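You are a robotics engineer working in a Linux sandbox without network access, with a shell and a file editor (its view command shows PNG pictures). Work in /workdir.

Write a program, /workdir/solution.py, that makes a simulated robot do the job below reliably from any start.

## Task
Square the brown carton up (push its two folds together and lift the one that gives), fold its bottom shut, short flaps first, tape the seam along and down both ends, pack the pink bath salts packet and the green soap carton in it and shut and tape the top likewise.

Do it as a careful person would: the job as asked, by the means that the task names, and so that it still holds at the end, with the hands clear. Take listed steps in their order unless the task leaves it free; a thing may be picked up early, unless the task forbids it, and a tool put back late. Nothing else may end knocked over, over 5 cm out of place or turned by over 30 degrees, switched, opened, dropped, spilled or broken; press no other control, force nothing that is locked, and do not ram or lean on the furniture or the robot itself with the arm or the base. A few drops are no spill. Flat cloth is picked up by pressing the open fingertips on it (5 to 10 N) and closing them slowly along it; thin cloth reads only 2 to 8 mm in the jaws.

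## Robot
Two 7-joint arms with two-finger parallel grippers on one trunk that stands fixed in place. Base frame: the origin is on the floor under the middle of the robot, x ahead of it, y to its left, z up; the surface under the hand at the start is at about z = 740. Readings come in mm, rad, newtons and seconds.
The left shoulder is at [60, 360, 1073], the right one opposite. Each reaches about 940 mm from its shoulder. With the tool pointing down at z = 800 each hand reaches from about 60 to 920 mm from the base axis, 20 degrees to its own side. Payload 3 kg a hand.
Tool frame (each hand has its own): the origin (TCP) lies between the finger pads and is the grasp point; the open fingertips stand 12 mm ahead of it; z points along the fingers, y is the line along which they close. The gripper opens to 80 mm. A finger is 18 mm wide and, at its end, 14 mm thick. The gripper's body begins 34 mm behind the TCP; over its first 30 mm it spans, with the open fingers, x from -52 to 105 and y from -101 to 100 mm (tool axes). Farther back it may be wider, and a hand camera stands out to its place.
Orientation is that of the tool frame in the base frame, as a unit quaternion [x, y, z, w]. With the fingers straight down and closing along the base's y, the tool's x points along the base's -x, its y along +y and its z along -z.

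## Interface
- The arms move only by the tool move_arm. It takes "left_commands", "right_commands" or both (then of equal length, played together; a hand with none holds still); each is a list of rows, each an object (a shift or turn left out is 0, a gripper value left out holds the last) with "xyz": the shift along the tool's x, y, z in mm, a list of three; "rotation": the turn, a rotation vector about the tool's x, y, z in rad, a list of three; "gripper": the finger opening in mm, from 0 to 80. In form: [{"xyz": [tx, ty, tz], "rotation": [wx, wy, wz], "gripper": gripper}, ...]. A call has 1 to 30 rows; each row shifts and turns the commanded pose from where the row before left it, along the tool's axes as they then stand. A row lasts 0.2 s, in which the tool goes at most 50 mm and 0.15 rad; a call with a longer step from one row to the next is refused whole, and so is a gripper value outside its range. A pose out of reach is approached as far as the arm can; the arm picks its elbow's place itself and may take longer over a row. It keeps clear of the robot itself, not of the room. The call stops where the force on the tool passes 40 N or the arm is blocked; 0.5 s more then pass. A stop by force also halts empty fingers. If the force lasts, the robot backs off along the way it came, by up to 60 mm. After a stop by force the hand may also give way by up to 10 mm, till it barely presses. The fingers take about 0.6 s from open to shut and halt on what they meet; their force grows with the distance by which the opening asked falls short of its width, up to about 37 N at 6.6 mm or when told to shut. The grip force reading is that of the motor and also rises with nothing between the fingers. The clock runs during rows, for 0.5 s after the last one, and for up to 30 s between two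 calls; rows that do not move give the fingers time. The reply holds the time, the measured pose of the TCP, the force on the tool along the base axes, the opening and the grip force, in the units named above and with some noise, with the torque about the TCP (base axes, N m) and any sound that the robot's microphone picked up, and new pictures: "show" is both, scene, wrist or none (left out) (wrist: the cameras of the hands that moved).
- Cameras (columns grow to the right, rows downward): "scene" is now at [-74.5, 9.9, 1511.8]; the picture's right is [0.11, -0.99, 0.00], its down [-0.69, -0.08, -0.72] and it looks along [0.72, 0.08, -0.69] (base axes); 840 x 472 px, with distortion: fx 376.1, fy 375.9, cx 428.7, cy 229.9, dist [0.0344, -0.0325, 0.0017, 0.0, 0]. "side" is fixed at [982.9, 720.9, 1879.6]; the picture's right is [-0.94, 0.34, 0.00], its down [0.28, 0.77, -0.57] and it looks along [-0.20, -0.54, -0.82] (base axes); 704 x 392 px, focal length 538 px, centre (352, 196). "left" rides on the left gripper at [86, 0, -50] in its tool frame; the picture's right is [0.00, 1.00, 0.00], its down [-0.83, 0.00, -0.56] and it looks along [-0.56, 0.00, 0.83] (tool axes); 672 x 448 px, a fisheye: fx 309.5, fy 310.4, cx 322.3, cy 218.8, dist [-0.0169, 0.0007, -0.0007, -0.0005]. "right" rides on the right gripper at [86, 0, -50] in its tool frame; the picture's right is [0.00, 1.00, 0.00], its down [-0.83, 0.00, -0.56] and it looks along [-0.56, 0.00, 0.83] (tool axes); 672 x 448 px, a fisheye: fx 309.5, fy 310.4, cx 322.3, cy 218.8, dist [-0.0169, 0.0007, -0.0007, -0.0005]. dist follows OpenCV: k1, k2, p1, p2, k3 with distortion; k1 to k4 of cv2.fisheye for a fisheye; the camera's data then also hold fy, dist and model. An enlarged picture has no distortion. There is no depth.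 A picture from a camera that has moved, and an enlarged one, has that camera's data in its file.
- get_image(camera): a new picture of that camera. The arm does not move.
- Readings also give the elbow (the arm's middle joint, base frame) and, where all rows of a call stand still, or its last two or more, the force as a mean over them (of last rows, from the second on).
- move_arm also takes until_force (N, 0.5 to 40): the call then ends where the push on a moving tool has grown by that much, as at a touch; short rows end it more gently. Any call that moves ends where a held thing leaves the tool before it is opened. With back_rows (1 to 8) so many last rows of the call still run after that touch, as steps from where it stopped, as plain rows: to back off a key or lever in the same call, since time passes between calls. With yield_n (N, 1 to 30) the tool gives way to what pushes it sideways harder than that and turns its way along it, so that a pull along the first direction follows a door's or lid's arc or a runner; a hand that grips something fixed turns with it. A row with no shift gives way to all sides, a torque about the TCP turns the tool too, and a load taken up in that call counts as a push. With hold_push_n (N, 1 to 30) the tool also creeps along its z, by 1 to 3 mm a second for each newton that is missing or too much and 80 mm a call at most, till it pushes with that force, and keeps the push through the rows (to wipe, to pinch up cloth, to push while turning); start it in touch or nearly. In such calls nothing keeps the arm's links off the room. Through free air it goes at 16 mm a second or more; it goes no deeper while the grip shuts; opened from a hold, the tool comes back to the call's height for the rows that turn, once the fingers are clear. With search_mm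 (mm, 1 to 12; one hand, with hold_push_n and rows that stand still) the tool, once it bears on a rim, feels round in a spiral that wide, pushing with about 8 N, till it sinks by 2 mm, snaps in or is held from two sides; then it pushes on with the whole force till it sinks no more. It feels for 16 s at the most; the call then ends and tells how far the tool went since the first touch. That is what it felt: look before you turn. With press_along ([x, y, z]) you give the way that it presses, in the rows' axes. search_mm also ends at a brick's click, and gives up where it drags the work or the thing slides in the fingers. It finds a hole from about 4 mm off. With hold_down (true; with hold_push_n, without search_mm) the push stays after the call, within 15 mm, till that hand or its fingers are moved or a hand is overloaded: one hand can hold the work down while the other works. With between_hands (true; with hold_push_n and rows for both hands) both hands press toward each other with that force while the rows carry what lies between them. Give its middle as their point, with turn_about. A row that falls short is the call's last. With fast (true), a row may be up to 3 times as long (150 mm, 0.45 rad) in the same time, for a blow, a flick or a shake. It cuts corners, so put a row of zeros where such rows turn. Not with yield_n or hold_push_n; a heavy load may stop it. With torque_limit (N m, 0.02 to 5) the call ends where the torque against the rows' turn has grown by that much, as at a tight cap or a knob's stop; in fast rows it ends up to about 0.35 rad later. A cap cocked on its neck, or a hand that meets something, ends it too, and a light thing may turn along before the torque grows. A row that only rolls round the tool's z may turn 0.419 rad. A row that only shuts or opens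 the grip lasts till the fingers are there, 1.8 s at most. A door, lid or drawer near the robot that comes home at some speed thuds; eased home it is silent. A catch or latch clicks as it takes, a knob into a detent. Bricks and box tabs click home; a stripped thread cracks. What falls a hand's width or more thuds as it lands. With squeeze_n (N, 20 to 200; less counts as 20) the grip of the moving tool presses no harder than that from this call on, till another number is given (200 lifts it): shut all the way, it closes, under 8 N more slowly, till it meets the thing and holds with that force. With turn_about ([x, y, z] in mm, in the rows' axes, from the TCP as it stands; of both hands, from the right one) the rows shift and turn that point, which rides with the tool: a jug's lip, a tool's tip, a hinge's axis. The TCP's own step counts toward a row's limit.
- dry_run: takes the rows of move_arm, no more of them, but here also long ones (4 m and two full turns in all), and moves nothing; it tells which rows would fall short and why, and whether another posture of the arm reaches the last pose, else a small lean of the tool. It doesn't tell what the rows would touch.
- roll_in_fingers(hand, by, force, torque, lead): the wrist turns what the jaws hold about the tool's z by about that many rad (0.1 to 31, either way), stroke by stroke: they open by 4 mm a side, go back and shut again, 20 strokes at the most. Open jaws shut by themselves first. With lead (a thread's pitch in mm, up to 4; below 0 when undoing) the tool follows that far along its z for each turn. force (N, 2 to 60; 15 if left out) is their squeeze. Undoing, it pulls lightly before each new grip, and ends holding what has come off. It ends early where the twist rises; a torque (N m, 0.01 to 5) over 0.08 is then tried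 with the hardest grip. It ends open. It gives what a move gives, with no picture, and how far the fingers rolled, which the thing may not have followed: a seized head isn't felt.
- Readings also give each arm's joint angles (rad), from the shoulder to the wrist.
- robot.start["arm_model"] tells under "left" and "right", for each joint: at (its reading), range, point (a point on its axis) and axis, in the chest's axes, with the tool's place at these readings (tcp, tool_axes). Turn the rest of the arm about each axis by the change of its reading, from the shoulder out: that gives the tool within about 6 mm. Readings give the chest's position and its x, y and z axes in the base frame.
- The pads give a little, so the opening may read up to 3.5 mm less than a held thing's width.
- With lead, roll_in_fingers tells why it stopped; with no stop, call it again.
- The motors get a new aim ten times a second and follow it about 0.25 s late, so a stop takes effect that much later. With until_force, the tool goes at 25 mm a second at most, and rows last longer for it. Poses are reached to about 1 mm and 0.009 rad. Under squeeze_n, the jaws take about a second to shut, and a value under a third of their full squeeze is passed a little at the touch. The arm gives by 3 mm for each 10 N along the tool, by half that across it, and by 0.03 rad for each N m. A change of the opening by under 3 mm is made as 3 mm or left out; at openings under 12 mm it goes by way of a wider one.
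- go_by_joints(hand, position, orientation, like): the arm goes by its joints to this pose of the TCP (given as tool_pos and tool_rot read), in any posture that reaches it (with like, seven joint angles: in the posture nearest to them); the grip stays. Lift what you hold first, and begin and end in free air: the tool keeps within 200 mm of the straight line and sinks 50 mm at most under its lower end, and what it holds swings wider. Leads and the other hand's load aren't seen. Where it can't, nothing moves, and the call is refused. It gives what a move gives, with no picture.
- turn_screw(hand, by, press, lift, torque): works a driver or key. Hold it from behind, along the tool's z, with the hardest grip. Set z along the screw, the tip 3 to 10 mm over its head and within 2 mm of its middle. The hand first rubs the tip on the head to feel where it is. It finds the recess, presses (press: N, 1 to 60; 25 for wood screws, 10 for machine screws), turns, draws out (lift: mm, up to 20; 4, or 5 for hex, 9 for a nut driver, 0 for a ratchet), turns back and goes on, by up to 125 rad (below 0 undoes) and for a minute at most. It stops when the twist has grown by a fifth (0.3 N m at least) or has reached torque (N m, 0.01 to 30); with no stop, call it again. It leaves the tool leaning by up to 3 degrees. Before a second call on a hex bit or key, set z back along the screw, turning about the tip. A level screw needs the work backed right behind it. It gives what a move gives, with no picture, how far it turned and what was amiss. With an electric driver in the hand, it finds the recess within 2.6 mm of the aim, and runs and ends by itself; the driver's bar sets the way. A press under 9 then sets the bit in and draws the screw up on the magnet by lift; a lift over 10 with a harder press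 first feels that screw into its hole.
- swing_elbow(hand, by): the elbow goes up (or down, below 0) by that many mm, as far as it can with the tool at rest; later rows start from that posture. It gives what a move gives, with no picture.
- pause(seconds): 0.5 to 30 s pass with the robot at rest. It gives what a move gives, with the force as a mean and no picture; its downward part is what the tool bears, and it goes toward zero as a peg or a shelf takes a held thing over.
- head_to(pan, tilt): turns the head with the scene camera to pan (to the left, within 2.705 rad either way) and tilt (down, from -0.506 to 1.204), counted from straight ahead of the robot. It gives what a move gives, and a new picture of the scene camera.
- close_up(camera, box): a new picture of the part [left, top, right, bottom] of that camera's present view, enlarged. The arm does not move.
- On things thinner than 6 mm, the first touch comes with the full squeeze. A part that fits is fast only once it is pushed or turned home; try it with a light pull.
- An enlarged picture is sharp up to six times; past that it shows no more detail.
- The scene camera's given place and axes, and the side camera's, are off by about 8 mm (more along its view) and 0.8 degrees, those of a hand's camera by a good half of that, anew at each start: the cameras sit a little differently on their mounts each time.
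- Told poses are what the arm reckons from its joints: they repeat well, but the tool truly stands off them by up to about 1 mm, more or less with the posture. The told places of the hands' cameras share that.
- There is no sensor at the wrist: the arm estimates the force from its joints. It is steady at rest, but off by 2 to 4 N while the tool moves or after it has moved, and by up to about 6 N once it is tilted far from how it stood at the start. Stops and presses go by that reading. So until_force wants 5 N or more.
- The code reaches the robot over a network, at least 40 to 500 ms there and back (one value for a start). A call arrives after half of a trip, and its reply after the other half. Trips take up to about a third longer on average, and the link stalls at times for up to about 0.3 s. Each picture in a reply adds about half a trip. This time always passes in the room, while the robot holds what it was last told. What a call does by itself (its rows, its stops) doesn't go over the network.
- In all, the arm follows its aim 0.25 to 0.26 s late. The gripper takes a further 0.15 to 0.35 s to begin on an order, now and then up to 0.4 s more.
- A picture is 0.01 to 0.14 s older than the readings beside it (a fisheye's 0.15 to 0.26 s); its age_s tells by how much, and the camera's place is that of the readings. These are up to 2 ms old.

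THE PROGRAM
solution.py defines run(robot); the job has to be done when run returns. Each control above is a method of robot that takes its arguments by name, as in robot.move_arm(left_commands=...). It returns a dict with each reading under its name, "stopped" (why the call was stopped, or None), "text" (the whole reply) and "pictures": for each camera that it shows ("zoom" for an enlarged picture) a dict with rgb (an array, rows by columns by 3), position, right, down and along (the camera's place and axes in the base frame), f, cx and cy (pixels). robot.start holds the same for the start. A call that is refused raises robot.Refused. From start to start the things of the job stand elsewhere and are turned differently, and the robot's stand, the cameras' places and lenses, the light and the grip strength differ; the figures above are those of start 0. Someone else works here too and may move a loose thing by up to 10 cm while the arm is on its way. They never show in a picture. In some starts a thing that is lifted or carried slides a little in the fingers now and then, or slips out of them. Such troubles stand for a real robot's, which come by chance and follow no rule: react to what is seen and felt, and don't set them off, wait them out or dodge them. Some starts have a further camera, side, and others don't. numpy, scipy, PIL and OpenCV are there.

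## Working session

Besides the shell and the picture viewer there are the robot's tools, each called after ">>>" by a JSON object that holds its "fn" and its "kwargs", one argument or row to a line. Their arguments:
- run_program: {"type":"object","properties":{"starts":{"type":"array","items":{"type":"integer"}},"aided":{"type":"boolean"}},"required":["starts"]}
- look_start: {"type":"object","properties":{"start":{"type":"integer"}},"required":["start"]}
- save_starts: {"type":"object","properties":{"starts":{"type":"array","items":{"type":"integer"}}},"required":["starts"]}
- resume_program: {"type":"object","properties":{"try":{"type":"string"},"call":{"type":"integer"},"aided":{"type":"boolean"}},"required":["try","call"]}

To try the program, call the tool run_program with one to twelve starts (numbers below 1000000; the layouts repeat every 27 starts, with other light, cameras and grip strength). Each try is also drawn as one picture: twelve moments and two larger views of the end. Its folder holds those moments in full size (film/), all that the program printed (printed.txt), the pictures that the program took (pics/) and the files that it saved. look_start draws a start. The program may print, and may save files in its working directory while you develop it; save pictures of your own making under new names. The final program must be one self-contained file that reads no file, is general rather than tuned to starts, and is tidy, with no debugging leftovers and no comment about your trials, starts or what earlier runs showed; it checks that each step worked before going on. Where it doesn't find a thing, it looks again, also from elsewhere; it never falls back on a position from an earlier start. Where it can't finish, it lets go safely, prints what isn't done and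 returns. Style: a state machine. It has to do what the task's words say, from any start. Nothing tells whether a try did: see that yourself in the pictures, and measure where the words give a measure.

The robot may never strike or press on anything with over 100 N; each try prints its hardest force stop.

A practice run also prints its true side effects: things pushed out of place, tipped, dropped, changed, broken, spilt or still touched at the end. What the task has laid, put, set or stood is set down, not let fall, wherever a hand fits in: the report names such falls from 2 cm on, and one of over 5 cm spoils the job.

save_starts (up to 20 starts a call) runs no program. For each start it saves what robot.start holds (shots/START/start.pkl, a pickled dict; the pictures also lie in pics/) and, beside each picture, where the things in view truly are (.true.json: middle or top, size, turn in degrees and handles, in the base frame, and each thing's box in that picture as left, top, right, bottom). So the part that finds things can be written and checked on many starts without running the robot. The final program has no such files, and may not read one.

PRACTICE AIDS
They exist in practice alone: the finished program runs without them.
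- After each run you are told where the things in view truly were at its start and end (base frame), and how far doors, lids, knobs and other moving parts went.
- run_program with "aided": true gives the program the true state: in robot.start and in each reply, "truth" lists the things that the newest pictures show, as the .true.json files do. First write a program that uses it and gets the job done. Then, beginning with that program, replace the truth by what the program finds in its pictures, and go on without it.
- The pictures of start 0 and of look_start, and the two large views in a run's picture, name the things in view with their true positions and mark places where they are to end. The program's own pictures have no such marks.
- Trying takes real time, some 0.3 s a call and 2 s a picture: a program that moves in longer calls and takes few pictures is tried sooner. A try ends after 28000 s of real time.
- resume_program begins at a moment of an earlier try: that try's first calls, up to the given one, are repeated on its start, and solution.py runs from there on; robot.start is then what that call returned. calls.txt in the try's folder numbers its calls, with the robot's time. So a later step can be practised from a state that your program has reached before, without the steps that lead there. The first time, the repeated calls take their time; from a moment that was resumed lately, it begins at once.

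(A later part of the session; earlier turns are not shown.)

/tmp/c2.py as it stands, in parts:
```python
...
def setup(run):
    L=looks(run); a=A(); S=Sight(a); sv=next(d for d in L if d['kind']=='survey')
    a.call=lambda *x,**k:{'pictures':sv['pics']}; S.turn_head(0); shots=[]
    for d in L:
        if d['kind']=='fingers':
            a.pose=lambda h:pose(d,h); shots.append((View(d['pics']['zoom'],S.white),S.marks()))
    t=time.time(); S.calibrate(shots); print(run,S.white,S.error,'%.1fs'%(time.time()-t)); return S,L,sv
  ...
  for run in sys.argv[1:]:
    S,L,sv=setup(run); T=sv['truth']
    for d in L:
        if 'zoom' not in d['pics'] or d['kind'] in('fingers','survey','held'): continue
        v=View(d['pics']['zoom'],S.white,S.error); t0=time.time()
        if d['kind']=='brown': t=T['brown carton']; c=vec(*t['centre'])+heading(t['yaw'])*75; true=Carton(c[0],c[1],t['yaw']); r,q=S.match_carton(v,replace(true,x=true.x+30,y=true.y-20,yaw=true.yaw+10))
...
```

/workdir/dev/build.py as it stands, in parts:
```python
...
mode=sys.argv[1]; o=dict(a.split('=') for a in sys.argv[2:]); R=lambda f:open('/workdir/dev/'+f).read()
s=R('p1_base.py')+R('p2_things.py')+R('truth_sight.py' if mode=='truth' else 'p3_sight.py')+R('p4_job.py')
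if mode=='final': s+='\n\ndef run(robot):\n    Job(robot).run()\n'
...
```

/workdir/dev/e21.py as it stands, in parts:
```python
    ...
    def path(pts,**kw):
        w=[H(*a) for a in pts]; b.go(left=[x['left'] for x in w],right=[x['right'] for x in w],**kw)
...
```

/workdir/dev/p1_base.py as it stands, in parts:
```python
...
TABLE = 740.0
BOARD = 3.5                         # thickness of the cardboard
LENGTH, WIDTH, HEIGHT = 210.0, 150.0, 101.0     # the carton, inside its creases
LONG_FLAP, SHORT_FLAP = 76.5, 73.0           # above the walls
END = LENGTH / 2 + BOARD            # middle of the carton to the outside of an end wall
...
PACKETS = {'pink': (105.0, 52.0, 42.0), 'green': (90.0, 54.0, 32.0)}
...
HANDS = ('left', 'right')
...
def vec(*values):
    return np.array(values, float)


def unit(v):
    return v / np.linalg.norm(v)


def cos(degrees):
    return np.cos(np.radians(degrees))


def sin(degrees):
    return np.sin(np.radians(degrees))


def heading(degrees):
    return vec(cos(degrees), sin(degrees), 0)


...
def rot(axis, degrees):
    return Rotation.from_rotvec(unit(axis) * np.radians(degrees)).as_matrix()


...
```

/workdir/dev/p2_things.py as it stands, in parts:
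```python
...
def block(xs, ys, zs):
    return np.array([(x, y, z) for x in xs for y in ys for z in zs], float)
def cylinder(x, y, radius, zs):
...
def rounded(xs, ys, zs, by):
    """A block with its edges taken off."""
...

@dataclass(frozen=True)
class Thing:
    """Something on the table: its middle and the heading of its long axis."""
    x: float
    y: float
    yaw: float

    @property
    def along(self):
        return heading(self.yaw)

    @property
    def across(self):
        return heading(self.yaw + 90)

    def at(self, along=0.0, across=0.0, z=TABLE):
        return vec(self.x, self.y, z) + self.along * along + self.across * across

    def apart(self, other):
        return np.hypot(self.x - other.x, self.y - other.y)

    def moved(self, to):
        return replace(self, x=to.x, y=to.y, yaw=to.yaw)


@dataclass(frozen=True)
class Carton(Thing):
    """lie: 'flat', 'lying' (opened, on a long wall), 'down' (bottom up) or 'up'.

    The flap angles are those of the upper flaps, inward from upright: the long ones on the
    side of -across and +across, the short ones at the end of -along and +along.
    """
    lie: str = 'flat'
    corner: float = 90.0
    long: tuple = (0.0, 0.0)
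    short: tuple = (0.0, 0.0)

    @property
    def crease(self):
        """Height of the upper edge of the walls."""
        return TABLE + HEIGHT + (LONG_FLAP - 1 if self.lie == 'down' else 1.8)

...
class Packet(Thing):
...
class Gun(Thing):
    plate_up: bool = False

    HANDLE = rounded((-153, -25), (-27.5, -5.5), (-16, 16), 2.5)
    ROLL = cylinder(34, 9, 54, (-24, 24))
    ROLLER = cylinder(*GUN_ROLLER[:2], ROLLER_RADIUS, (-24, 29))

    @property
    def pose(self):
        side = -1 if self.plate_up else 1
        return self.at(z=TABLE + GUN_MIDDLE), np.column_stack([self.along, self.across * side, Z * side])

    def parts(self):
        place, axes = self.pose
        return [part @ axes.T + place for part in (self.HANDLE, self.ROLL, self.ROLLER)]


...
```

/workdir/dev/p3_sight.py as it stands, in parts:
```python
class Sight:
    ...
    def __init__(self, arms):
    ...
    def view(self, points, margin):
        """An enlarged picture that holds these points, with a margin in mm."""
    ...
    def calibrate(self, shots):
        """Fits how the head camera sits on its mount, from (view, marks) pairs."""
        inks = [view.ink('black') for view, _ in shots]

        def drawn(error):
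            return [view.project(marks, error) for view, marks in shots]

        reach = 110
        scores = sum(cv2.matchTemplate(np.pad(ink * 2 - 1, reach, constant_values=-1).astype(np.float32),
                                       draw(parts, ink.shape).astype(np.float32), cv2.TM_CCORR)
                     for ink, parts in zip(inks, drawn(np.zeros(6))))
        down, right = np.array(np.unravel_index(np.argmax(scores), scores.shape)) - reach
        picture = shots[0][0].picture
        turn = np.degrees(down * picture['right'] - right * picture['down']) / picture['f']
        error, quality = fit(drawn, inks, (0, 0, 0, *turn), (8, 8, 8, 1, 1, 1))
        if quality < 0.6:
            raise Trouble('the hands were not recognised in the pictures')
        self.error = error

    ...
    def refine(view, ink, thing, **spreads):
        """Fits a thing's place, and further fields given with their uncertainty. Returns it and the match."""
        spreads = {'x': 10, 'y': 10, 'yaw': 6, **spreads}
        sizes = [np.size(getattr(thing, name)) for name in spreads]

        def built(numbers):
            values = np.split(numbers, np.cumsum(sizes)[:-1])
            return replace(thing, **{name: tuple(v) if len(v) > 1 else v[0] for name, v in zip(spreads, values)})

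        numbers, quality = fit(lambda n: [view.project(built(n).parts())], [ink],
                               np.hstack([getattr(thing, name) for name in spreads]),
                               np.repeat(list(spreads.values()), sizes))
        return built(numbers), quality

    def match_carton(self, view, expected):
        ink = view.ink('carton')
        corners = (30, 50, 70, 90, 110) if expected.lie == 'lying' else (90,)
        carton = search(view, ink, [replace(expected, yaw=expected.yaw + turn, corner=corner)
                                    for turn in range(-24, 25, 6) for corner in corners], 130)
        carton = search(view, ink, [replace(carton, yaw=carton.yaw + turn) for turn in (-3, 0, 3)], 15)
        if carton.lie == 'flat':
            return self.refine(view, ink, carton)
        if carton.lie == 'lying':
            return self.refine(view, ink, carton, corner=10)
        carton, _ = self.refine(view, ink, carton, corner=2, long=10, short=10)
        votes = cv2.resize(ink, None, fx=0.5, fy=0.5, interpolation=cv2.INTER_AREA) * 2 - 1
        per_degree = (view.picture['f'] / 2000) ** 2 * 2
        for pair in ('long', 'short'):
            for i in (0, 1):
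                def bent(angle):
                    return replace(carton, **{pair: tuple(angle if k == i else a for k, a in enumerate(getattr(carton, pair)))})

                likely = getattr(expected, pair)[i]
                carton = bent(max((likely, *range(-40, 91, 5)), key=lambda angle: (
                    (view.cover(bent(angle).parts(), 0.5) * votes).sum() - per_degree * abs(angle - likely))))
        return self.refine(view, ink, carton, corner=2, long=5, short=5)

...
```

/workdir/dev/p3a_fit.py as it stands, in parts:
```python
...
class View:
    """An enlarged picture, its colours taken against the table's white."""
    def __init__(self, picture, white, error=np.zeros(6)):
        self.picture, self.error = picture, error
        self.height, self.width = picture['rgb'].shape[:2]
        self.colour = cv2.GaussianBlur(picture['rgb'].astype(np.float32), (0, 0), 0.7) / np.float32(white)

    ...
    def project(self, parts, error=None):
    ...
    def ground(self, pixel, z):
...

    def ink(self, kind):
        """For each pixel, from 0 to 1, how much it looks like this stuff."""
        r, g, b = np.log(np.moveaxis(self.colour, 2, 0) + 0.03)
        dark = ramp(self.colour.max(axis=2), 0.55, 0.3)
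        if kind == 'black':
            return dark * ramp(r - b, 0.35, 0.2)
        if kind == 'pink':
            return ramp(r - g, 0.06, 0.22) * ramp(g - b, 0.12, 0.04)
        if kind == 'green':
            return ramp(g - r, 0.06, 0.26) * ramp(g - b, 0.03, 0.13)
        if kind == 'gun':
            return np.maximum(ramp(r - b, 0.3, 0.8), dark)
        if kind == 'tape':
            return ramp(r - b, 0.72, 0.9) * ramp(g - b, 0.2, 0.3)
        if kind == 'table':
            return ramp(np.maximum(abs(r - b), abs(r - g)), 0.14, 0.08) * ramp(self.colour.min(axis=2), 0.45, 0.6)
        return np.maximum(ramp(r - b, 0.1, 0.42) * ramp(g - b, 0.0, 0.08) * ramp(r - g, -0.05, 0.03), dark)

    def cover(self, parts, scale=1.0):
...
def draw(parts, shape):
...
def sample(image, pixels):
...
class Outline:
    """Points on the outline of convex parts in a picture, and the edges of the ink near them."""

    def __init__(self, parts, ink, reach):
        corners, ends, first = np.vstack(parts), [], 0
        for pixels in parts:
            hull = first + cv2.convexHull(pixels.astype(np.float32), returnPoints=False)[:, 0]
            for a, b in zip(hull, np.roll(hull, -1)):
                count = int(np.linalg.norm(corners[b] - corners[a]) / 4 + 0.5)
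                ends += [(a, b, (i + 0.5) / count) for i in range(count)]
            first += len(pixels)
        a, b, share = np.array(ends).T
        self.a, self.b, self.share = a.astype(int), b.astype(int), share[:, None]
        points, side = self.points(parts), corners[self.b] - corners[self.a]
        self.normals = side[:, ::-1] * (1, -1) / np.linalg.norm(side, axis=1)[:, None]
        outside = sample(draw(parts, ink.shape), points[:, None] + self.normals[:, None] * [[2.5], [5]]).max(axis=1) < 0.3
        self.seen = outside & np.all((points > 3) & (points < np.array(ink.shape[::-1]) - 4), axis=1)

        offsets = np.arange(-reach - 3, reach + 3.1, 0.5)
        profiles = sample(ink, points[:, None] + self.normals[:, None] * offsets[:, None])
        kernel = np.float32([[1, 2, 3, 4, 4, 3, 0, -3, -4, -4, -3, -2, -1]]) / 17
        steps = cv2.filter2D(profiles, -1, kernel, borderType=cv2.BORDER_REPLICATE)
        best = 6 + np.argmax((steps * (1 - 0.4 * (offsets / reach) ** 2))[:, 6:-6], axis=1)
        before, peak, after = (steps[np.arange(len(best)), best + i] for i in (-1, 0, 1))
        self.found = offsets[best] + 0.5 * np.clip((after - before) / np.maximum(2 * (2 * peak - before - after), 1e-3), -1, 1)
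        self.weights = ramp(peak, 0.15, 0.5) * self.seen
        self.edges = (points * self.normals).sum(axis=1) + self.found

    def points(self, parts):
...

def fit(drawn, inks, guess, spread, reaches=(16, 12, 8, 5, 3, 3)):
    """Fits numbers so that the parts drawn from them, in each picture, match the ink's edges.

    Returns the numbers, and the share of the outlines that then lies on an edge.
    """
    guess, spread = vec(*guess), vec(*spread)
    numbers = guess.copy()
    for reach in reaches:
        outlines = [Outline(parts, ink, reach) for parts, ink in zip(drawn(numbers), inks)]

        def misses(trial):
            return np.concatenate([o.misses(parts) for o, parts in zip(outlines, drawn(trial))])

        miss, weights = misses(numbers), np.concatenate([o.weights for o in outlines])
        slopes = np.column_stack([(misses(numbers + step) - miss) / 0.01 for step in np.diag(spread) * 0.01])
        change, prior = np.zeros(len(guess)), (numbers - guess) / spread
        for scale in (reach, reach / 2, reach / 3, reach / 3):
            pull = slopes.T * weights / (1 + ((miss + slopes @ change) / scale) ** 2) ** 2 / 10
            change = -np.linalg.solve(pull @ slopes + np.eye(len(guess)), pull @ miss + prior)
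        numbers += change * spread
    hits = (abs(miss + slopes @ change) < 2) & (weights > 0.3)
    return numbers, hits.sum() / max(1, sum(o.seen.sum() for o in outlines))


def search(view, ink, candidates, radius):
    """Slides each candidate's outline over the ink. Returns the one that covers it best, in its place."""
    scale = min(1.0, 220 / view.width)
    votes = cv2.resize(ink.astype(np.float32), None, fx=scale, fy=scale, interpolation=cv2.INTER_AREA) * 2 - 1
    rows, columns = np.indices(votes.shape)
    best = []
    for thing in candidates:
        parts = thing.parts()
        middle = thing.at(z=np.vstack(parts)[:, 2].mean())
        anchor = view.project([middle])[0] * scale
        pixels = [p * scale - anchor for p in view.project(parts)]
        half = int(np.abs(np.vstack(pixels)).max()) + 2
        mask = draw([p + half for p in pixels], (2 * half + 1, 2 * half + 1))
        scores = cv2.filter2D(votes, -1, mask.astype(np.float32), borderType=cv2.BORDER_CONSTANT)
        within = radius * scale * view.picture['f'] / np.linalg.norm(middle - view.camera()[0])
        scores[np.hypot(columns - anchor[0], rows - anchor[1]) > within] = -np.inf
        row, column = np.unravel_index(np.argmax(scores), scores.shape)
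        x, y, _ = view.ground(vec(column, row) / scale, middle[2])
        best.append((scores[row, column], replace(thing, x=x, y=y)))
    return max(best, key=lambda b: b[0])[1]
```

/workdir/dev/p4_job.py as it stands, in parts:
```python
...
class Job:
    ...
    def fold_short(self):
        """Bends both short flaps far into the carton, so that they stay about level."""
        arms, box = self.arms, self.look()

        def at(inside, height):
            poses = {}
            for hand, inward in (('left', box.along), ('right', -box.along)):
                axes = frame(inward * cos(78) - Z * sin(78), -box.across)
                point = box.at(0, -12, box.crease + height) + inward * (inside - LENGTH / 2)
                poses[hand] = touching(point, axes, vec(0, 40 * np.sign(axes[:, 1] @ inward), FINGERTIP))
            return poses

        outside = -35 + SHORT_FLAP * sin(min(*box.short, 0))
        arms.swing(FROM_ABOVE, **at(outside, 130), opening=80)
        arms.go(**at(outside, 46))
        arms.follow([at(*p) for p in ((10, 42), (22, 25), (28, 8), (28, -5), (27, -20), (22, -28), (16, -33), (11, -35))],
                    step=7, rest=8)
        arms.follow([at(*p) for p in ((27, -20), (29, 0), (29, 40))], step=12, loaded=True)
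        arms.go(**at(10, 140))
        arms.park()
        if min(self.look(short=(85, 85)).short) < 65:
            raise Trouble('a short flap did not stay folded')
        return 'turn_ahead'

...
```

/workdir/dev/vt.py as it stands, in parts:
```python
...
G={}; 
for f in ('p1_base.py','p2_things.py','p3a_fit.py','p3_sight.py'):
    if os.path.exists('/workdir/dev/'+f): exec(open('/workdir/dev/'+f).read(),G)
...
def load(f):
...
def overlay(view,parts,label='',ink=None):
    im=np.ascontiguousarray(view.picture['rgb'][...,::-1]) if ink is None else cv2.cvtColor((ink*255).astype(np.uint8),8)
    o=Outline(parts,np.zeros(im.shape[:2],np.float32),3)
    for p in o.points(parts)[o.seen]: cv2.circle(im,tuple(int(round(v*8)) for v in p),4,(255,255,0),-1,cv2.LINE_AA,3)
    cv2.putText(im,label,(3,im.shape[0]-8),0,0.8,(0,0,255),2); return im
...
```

View /tmp/m.png

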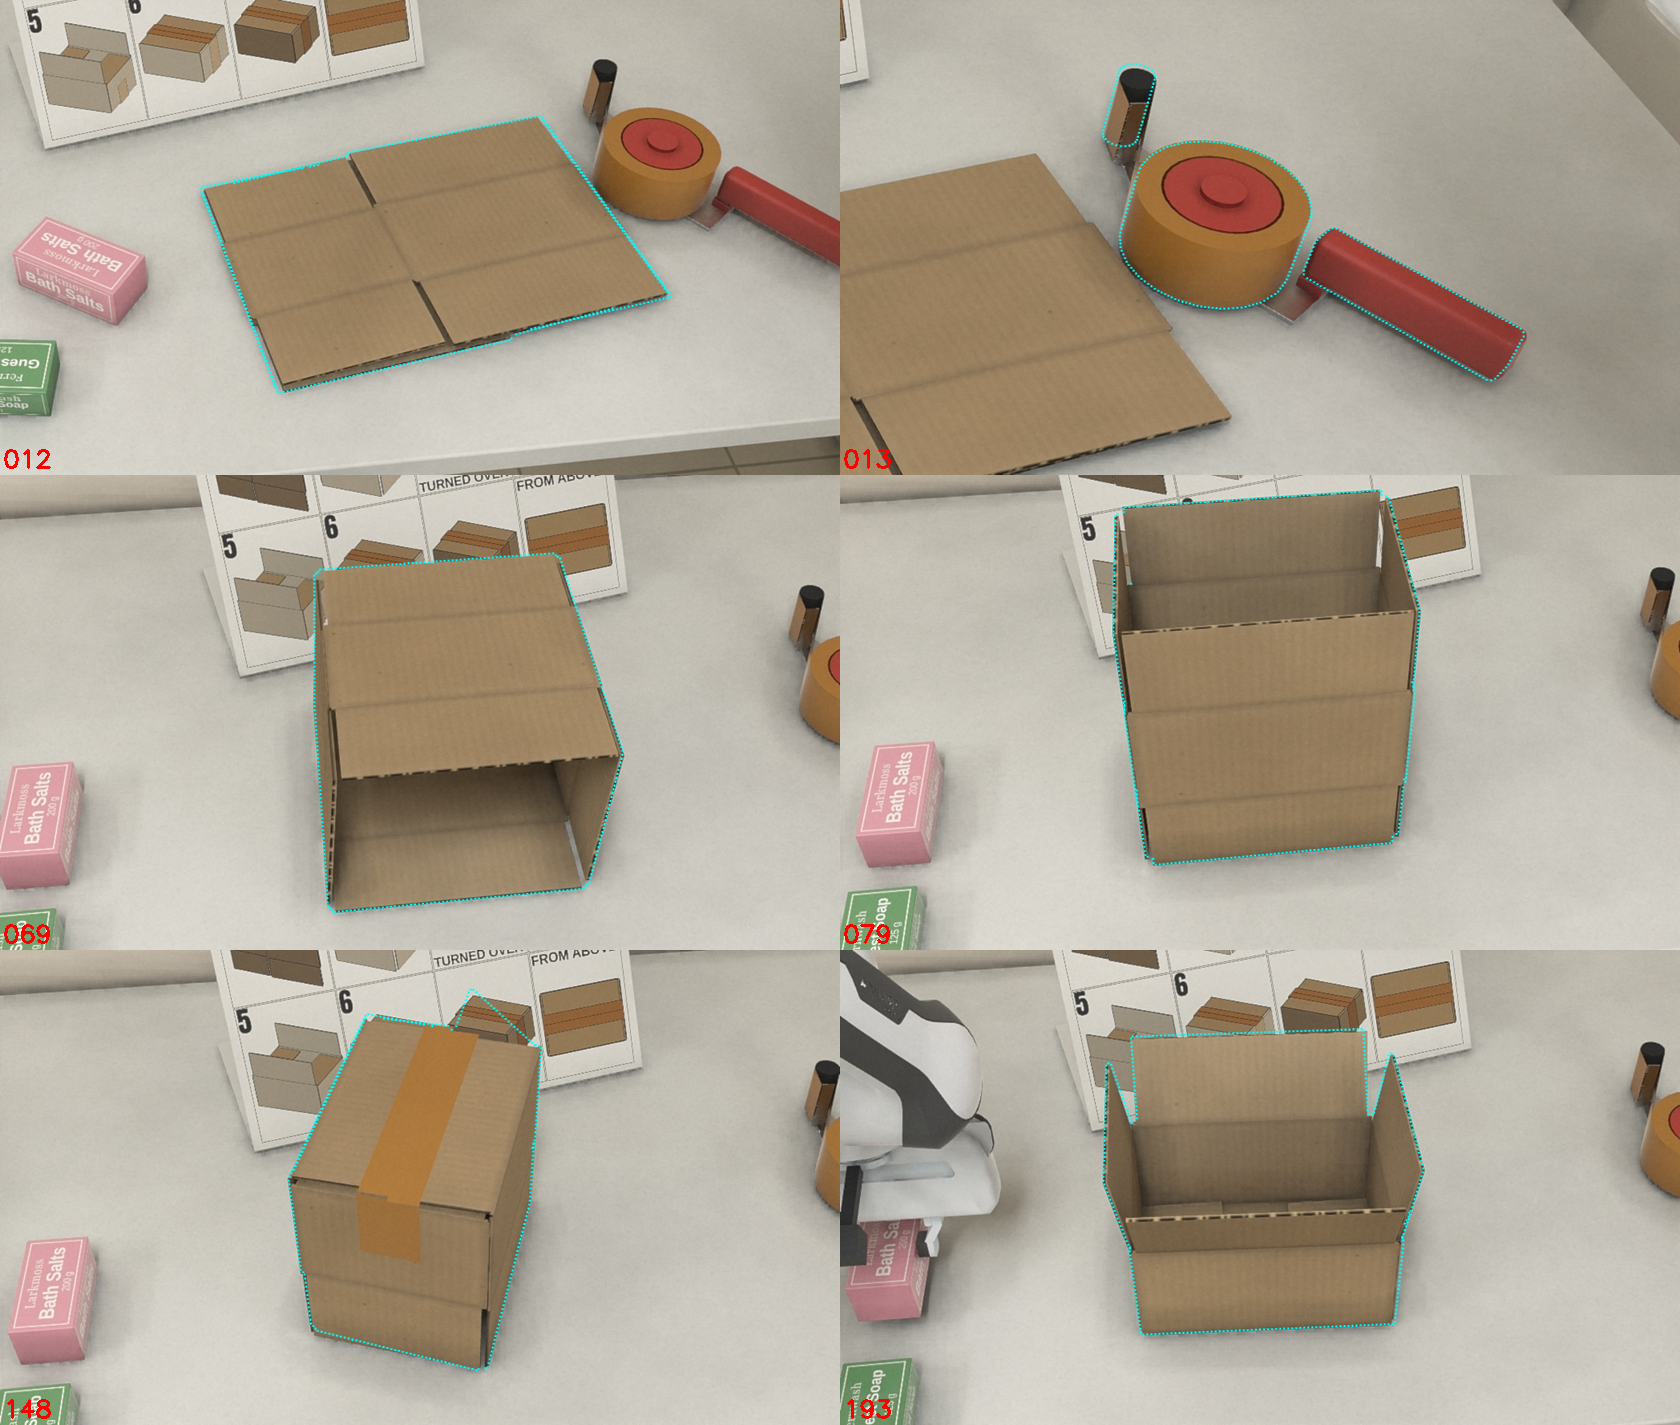

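```bash
cd /workdir/dev; python3 - <<'E'
s=open('p1_base.py').read()
s=s.replace("LONG_FLAP, SHORT_FLAP = 76.5, 73.0           # above the walls","FLAP = 76.2                         # from its crease to its edge")
open('p1_base.py','w').write(s)
s=open('p4_job.py').read()
s=s.replace("LONG_FLAP","FLAP").replace("SHORT_FLAP * sin","FLAP * sin").replace("SHORT_FLAP","FLAP - BOARD")
open('p4_job.py','w').write(s)
s=open('p2_things.py').read()
a=s.index('    @property\n    def crease'); b=s.index('@dataclass(frozen=True)\nclass Packet')
s=s[:a]+'''    @property
    def crease(self):
        """Height of the upper edge of the walls."""
        return TABLE + HEIGHT + (FLAP if self.lie == 'down' else BOARD / 2)

    @property
    def lid(self):
        """Height of the upper flaps' outside when they are shut."""
        return self.crease + BOARD / 2

    def parts(self):
        """Its walls and flaps, each as the corners of a block."""
        corner = 2 if self.lie == 'flat' else self.corner
        if self.lie in ('flat', 'lying'):
            middle, axis = self.at(z=TABLE + BOARD + WIDTH / 2 * sin(corner)), -self.across
        else:
            middle, axis = self.at(z=self.crease - HEIGHT / 2), Z
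        lengthways = self.along * LENGTH
        crossways = (self.along * cos(corner) + np.cross(axis, self.along) * sin(corner)) * WIDTH
        walls = [(-crossways, lengthways, 0), (crossways, lengthways, 0),
                 (-lengthways, crossways, BOARD), (lengthways, crossways, BOARD)]
        parts = []
        for (offset, span, sunk), angle in zip(walls, (*self.long, *self.short)):
            hinge, half, thick = unit(span), np.linalg.norm(span) / 2, (-BOARD / 2, BOARD / 2)
            outward = unit(offset - hinge * (offset @ hinge))
            centre = middle + (offset + outward * BOARD) / 2
            parts.append(block((-half, half), (-HEIGHT / 2, HEIGHT / 2), thick) @ [hinge, axis, outward] + centre)
            for up, bent in ((axis, angle), (-axis, 90 if self.lie == 'up' else 0)):
                axes = [hinge, up * cos(bent) - outward * sin(bent), up * sin(bent) + outward * cos(bent)]
                parts.append(block((3 - half, half - 3), (0, FLAP), thick) @ axes + centre + up * (HEIGHT / 2 - sunk))
        return parts


'''+s[b:]
open('p2_things.py','w').write(s)

s=open('p3a_fit.py').read()
s=s.replace('''        self.colour = cv2''','''        self.clutter = np.zeros((self.height, self.width), np.float32)     # where the backdrop misleads
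        self.colour = cv2''')
s=s.replace('''    def ink(self, kind):''','''    def taken_over(self, other, image):
        """An image that goes with another view of the same camera, as this view sees it."""
        pixels = np.float32([(0, 0), (100, 0), (0, 100), (100, 100)]) + (self.width / 2, self.height / 2)
        there = other.project([[self.ground(p, TABLE) for p in pixels]])[0]
        return cv2.warpPerspective(image, cv2.getPerspectiveTransform(np.float32(there), np.float32(pixels)),
                                   (self.width, self.height))

    def votes(self, ink, scale):
        """For and against each pixel's being covered by the thing, at a smaller scale."""
        return cv2.resize(np.minimum(ink * 2 - 1, 1 - self.clutter), None, fx=scale, fy=scale, interpolation=cv2.INTER_AREA)

    def ink(self, kind):''')
s=s.replace("    def __init__(self, parts, ink, reach):","    def __init__(self, parts, ink, clutter, reach):")
s=s.replace("""        outside = sample(draw(parts, ink.shape), points[:, None] + self.normals[:, None] * [[2.5], [5]]).max(axis=1) < 0.3
""","""        beyond = points[:, None] + self.normals[:, None] * [[2.5], [5]]
        outside = sample(draw(parts, ink.shape) + clutter, beyond).max(axis=1) < 0.3
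""")
s=s.replace("def fit(drawn, inks, guess,","def fit(drawn, views, inks, guess,").replace("[Outline(parts, ink, reach) for parts, ink in zip(drawn(numbers), inks)]","[Outline(parts, ink, view.clutter, reach) for parts, view, ink in zip(drawn(numbers), views, inks)]")
s=s.replace("votes = cv2.resize(ink.astype(np.float32), None, fx=scale, fy=scale, interpolation=cv2.INTER_AREA) * 2 - 1","votes = view.votes(ink, scale)")
open('p3a_fit.py','w').write(s)
s=open('p3_sight.py').read()
s=s.replace("fit(drawn, inks, (0,","fit(drawn, [view for view, _ in shots], inks, (0,").replace("[view.project(built(n).parts())], [ink],","[view.project(built(n).parts())], [view], [ink],")
s=s.replace("votes = cv2.resize(ink, None, fx=0.5, fy=0.5, interpolation=cv2.INTER_AREA) * 2 - 1","votes = view.votes(ink, 0.5)")
open('p3_sight.py','w').write(s)
s=open('vt.py').read()
s=s.replace("np.zeros(im.shape[:2],np.float32),3)","np.zeros(im.shape[:2],np.float32),view.clutter,3)")
open('vt.py','w').write(s)
s=open('/tmp/c2.py').read()
s=s.replace("T=sv['truth']","""T=pickle.load(open(sorted(glob.glob(f'/workdir/runs/{run}/state_*.pkl'))[1],'rb'))['truth']
    W=View(sv['pics']['zoom'],S.white,S.error); t=T['brown carton']; c=vec(*t['centre'])+heading(t['yaw'])*75; g=T['red tape gun']
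    known=W.cover(Carton(c[0],c[1],t['yaw']).parts()+Gun(*g['centre'][:2],g['yaw']).parts())
    back=cv2.dilate(((W.ink('carton')>0.4)&(cv2.dilate(known,np.ones((11,11)))==0)).astype(np.float32),np.ones((2,2)))""")
s=s.replace("t0=time.time()","v.clutter=v.taken_over(W,back); t0=time.time()")
open('/tmp/c2.py','w').write(s)
E
python3 /tmp/c2.py 044_start1 044_start8 | cut -c1-130; cat > /tmp/c3.py <<'E'
import sys; sys.path.insert(0,'/workdir/dev'); sys.path.insert(0,'/tmp')
from c2 import *
for run in ('044_start1','044_start8'):
    S,L,sv=setup(run); g=pickle.load(open(sorted(glob.glob(f'/workdir/runs/{run}/state_*.pkl'))[1],'rb'))['truth']['red tape gun']
    v=View(next(d for d in L if d['kind']=='red')['pics']['zoom'],S.white,S.error); pl,ax=Gun(*g['centre'][:2],g['yaw']).pose
    def P(p): return [q@ax.T+pl for q in (rounded(p[0:2],p[2:4],p[4:6],p[6]),cylinder(p[7],p[8],p[9],p[10:12]),cylinder(p[12],p[13],p[14],(-20,p[15])))]
    p,q=fit(lambda p:[v.project(P(p))],[v],[v.ink('gun')],[-153,-25,-27.5,-5.5,-16,16,2.5,34,9,54,-24,24,141,-51,12,25],[2,2,2,2,2,2,1,2,2,1,1,1,2,2,1,2]); print(p,q)
E
python3 /tmp/c3.py
```

```text
044_start1 [202. 199. 189.] [-4.86  0.66  3.45 -0.05 -0.14  0.21] 0.1s
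012 brown d -2.4 -0.1 -0.2 q0.95 flat c90.0 L[0. 0.] S[0. 0.] | c90.0 L[0. 0.] S[0. 0.] 0.1s
013 red d 0.6 0.8 0.5 q0.44  |  0.1s
014 pink d -1.1 0.3 -0.1 q1.00  |  0.1s
015 green d -0.9 -0.1 1.9 q0.74  |  0.1s
044 carto d -2.4 0.0 -0.2 q0.94 flat c90.0 L[0. 0.] S[0. 0.] | c90.0 L[0. 0.] S[0. 0.] 0.1s
053 carto d -1.4 -0.0 -0.5 q0.96 flat c90.0 L[0. 0.] S[0. 0.] | c90.0 L[0. 0.] S[0. 0.] 0.1s
069 carto d 0.5 -6.8 0.2 q0.99 lying c85.3 L[0. 0.] S[0. 0.] | c90.0 L[0. 0.] S[0. 0.] 0.2s
079 carto d 2.3 -1.3 0.2 q0.97 down c88.7 L[0. 2.] S[-0.  1.] | c90.0 L[0. 0.] S[0. 0.] 0.2s
088 carto d 1.8 -1.2 0.1 q0.93 down c89.0 L[-1.  2.] S[85. 85.] | c90.0 L[0. 0.] S[85 85] 0.2s
097 carto d 3.2 -1.0 0.3 q0.95 down c87.0 L[-1.  0.] S[85. 85.] | c90.0 L[0. 0.] S[85 85] 0.2s
105 carto d 2.5 -0.9 0.5 q0.91 down c87.3 L[44. 43.] S[86. 85.] | c90.0 L[47 47] S[85 85] 0.2s
118 carto d -0.3 0.2 0.5 q0.87 down c87.2 L[44. 43.] S[86. 85.] | c87.7 L[44. 44.] S[88. 88.] 0.2s
130 carto d 222.3 -45.2 0.3 q0.11 down c90.0 L[44. 44.] S[88. 88.] | c87.7 L[90. 90.] S[90. 90.] 0.2s
148 carto d 4.0 -0.4 0.0 q0.94 down c86.9 L[90. 87.] S[90. 90.] | c90.0 L[90 90] S[90 90] 0.2s
159 carto d -0.4 0.0 0.2 q0.97 up c92.4 L[1. 2.] S[0. 4.] | c90.0 L[0. 0.] S[0. 0.] 0.2s
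166 carto d -0.0 0.3 -0.2 q0.90 up c92.8 L[-26. -25.] S[0. 4.] | c90.0 L[-27 -27] S[0. 0.] 0.2s
176 carto d 0.5 2.3 -0.3 q0.98 up c92.4 L[-24. -26.] S[1. 0.] | c90.0 L[-27 -27] S[0. 0.] 0.2s
183 carto d 0.2 4.0 0.5 q0.95 up c92.5 L[-27. -23.] S[-9. -9.] | c90.0 L[-27 -27] S[-12 -12] 0.2s
193 carto d 0.0 0.8 0.5 q0.96 up c92.4 L[-27. -26.] S[-9. -9.] | c87.7 L[-26. -26.] S[ -9. -10.] 0.2s
210 carto d 0.0 0.9 0.5 q0.95 up c92.5 L[-26. -22.] S[-9. -9.] | c87.7 L[-26. -26.] S[ -9. -10.] 0.2s
219 carto d 0.2 3.1 0.5 q0.94 up c92.3 L[-26. -39.] S[-9. -9.] | c90.0 L[-26. -26.] S[ -9. -10.] 0.2s
228 carto d 0.4 3.8 0.5 q0.92 up c92.4 L[-26. -23.] S[85. 85.] | c90.0 L[-26. -26.] S[85 85] 0.2s
238 carto d -0.1 0.2 -0.2 q0.79 up c93.3 L[-25. -26.] S[85. 85.] | c90.0 L[-26. -26.] S[85 85] 0.2s
246 carto d -0.5 -1.1 0.0 q0.81 up c92.4 L[48. 41.] S[85. 85.] | c90.0 L[47 47] S[85 85] 0.2s
259 carto d 1.4 -1.8 0.1 q0.81 up c92.5 L[48. 41.] S[85. 85.] | c88.4 L[44. 43.] S[88. 88.] 0.2s
271 carto d -4.4 1.0 0.3 q0.62 up c89.6 L[83. 89.] S[88. 88.] | c88.4 L[90. 90.] S[90. 90.] 0.2s
289 carto d 0.9 -0.2 -0.1 q0.84 up c92.0 L[88. 90.] S[90. 90.] | c90.0 L[90 90] S[90 90] 0.2s
044_start8 [202. 201. 194.] [-3.22  2.8   3.44  0.17  0.23  0.48] 0.1s
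013 brown d -3.5 -0.1 0.5 q0.85 flat c90.0 L[0. 0.] S[0. 0.] | c90.0 L[0. 0.] S[0. 0.] 0.1s
014 red d -1.3 1.9 2.1 q0.46  |  0.1s
015 pink d -3.5 0.8 0.4 q1.00  |  0.1s
016 green d -3.1 -0.7 -0.2 q0.55  |  0.1s
046 carto d -2.4 0.0 0.4 q0.98 flat c90.0 L[0. 0.] S[0. 0.] | c90.0 L[0. 0.] S[0. 0.] 0.1s
054 carto d -1.4 0.1 0.3 q0.97 flat c90.0 L[0. 0.] S[0. 0.] | c90.0 L[0. 0.] S[0. 0.] 0.1s
070 carto d -1.5 -6.7 -0.1 q1.00 lying c85.3 L[0. 0.] S[0. 0.] | c90.0 L[0. 0.] S[0. 0.] 0.2s
080 carto d -0.5 -0.8 0.5 q1.00 down c89.1 L[0. 1.] S[0. 1.] | c90.0 L[0. 0.] S[0. 0.] 0.2s
089 carto d 0.5 -1.5 0.2 q0.95 down c88.6 L[-0.  1.] S[85. 85.] | c90.0 L[0. 0.] S[85 85] 0.2s
098 carto d 2.2 -0.9 0.3 q0.91 down c87.0 L[-1.  0.] S[85. 85.] | c90.0 L[0. 0.] S[85 85] 0.2s
106 carto d 0.1 -0.7 0.1 q0.97 down c88.6 L[43. 42.] S[85. 85.] | c90.0 L[47 47] S[85 85] 0.2s
119 carto d -1.1 -0.2 0.1 q0.97 down c88.6 L[43. 42.] S[85. 85.] | c88.8 L[42. 42.] S[87. 88.] 0.2s
131 carto d 262.8 -31.3 15.2 q0.06 down c90.3 L[42. 42.] S[87. 88.] | c88.8 L[90. 90.] S[90. 90.] 0.2s
149 carto d 0.5 -0.2 0.5 q0.92 down c88.4 L[90. 90.] S[90. 90.] | c90.0 L[90 90] S[90 90] 0.2s
044_start1 [202. 199. 189.] [-4.86  0.66  3.45 -0.05 -0.14  0.21] 0.1s
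[-153.2   -24.17  -27.84   -6.81  -14.09   16.27    2.68   34.97   10.91   54.49  -24.79   24.43  140.63  -51.1    12.     24.91] 0.8253012048192772
044_start8 [202. 201. 194.] [-3.22  2.8   3.44  0.17  0.23  0.48] 0.1s
[-153.57  -24.11  -27.95   -6.73  -13.92   16.32    2.68   34.46   11.62   54.69  -25.03   24.4   141.89  -50.22   11.78   24.68] 0.7455089820359282
```

```bash
cd /workdir/dev; python3 - <<'E'
s=open('p2_things.py').read()
s=s.replace("rounded((-153, -25), (-27.5, -5.5), (-16, 16), 2.5)","rounded((-153, -24), (-28, -7), (-15, 16), 2.7)").replace("cylinder(34, 9, 54, (-24, 24))","cylinder(35, 10.5, 54.5, (-24.5, 24.5))").replace("ROLLER_RADIUS, (-24, 29))","ROLLER_RADIUS, (-24, 25))")
open('p2_things.py','w').write(s)
E
cat > /tmp/c4.py <<'E'
import sys; sys.path.insert(0,'/workdir/dev'); sys.path.insert(0,'/tmp')
from c2 import *
runs=sys.argv[1:]; items=[]; g=[]
for k,run in enumerate(runs):
    S,L,sv=setup(run); T=pickle.load(open(sorted(glob.glob(f'/workdir/runs/{run}/state_*.pkl'))[1],'rb'))['truth']; g+=list(S.error)
    for d in L:
        if 'zoom' not in d['pics']: continue
        v=View(d['pics']['zoom'],S.white,S.error)
        if d['kind']=='fingers': items.append((k,v,v.ink('black'),d))
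        if d['kind']=='brown': t=T['brown carton']; c=vec(*t['centre'])+heading(t['yaw'])*75; items.append((k,v,v.ink('carton'),Carton(c[0],c[1],t['yaw']).parts()))
        if d['kind']=='pink': t=next(t for n,t in T.items() if n.startswith('pink')); items.append((k,v,cv2.morphologyEx(v.ink('pink'),cv2.MORPH_CLOSE,np.ones((7,7))),Packet(*t['centre'][:2],t['yaw'],PACKETS['pink']).parts()))
n=len(g)
def drawn(p):
    m=p[n:]; out=[]
    for k,v,ink,d in items:
        if isinstance(d,dict):
            parts=[]
            for h in HANDS:
                pl,ax=pose(d,h); parts+=[(block(*[(-m[2],m[2])]*3)@rot(Y,-34).T+vec(m[0],0,m[1]))@ax.T+pl, rounded((m[3]-9.2,m[3]+9.2),m[4:6],m[6:8],1.5)*(1,np.sign(ax[0,1]),1)@ax.T+pl]
        else: parts=d
        out.append(v.project(parts,p[6*k:6*k+6]))
    return out
p,q=fit(drawn,[i[1] for i in items],[i[2] for i in items],g+[93.3,-66.1,11.6,0,39.2,48,-5.6,11.9],[20,20,20,2,2,2]*len(runs)+[3,3,1,0.01,2,2,2,2],(8,5,3,3,3)); print(p[:n].reshape(-1,6),p[n:],q)
E
python3 /tmp/c4.py 044_start1 044_start8
```

```text
044_start1 [202. 199. 189.] [-4.86  0.66  3.45 -0.05 -0.14  0.21] 0.1s
044_start8 [202. 201. 194.] [-3.22  2.8   3.44  0.17  0.23  0.48] 0.1s
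[[-8.82 -0.9  -2.09 -0.04 -0.57  0.31]
 [-5.78  4.74 -2.66  0.11 -0.19  0.37]] [ 92.98 -65.94  11.65   0.    40.54  49.95  -5.31  11.28] 0.9592233009708738
```

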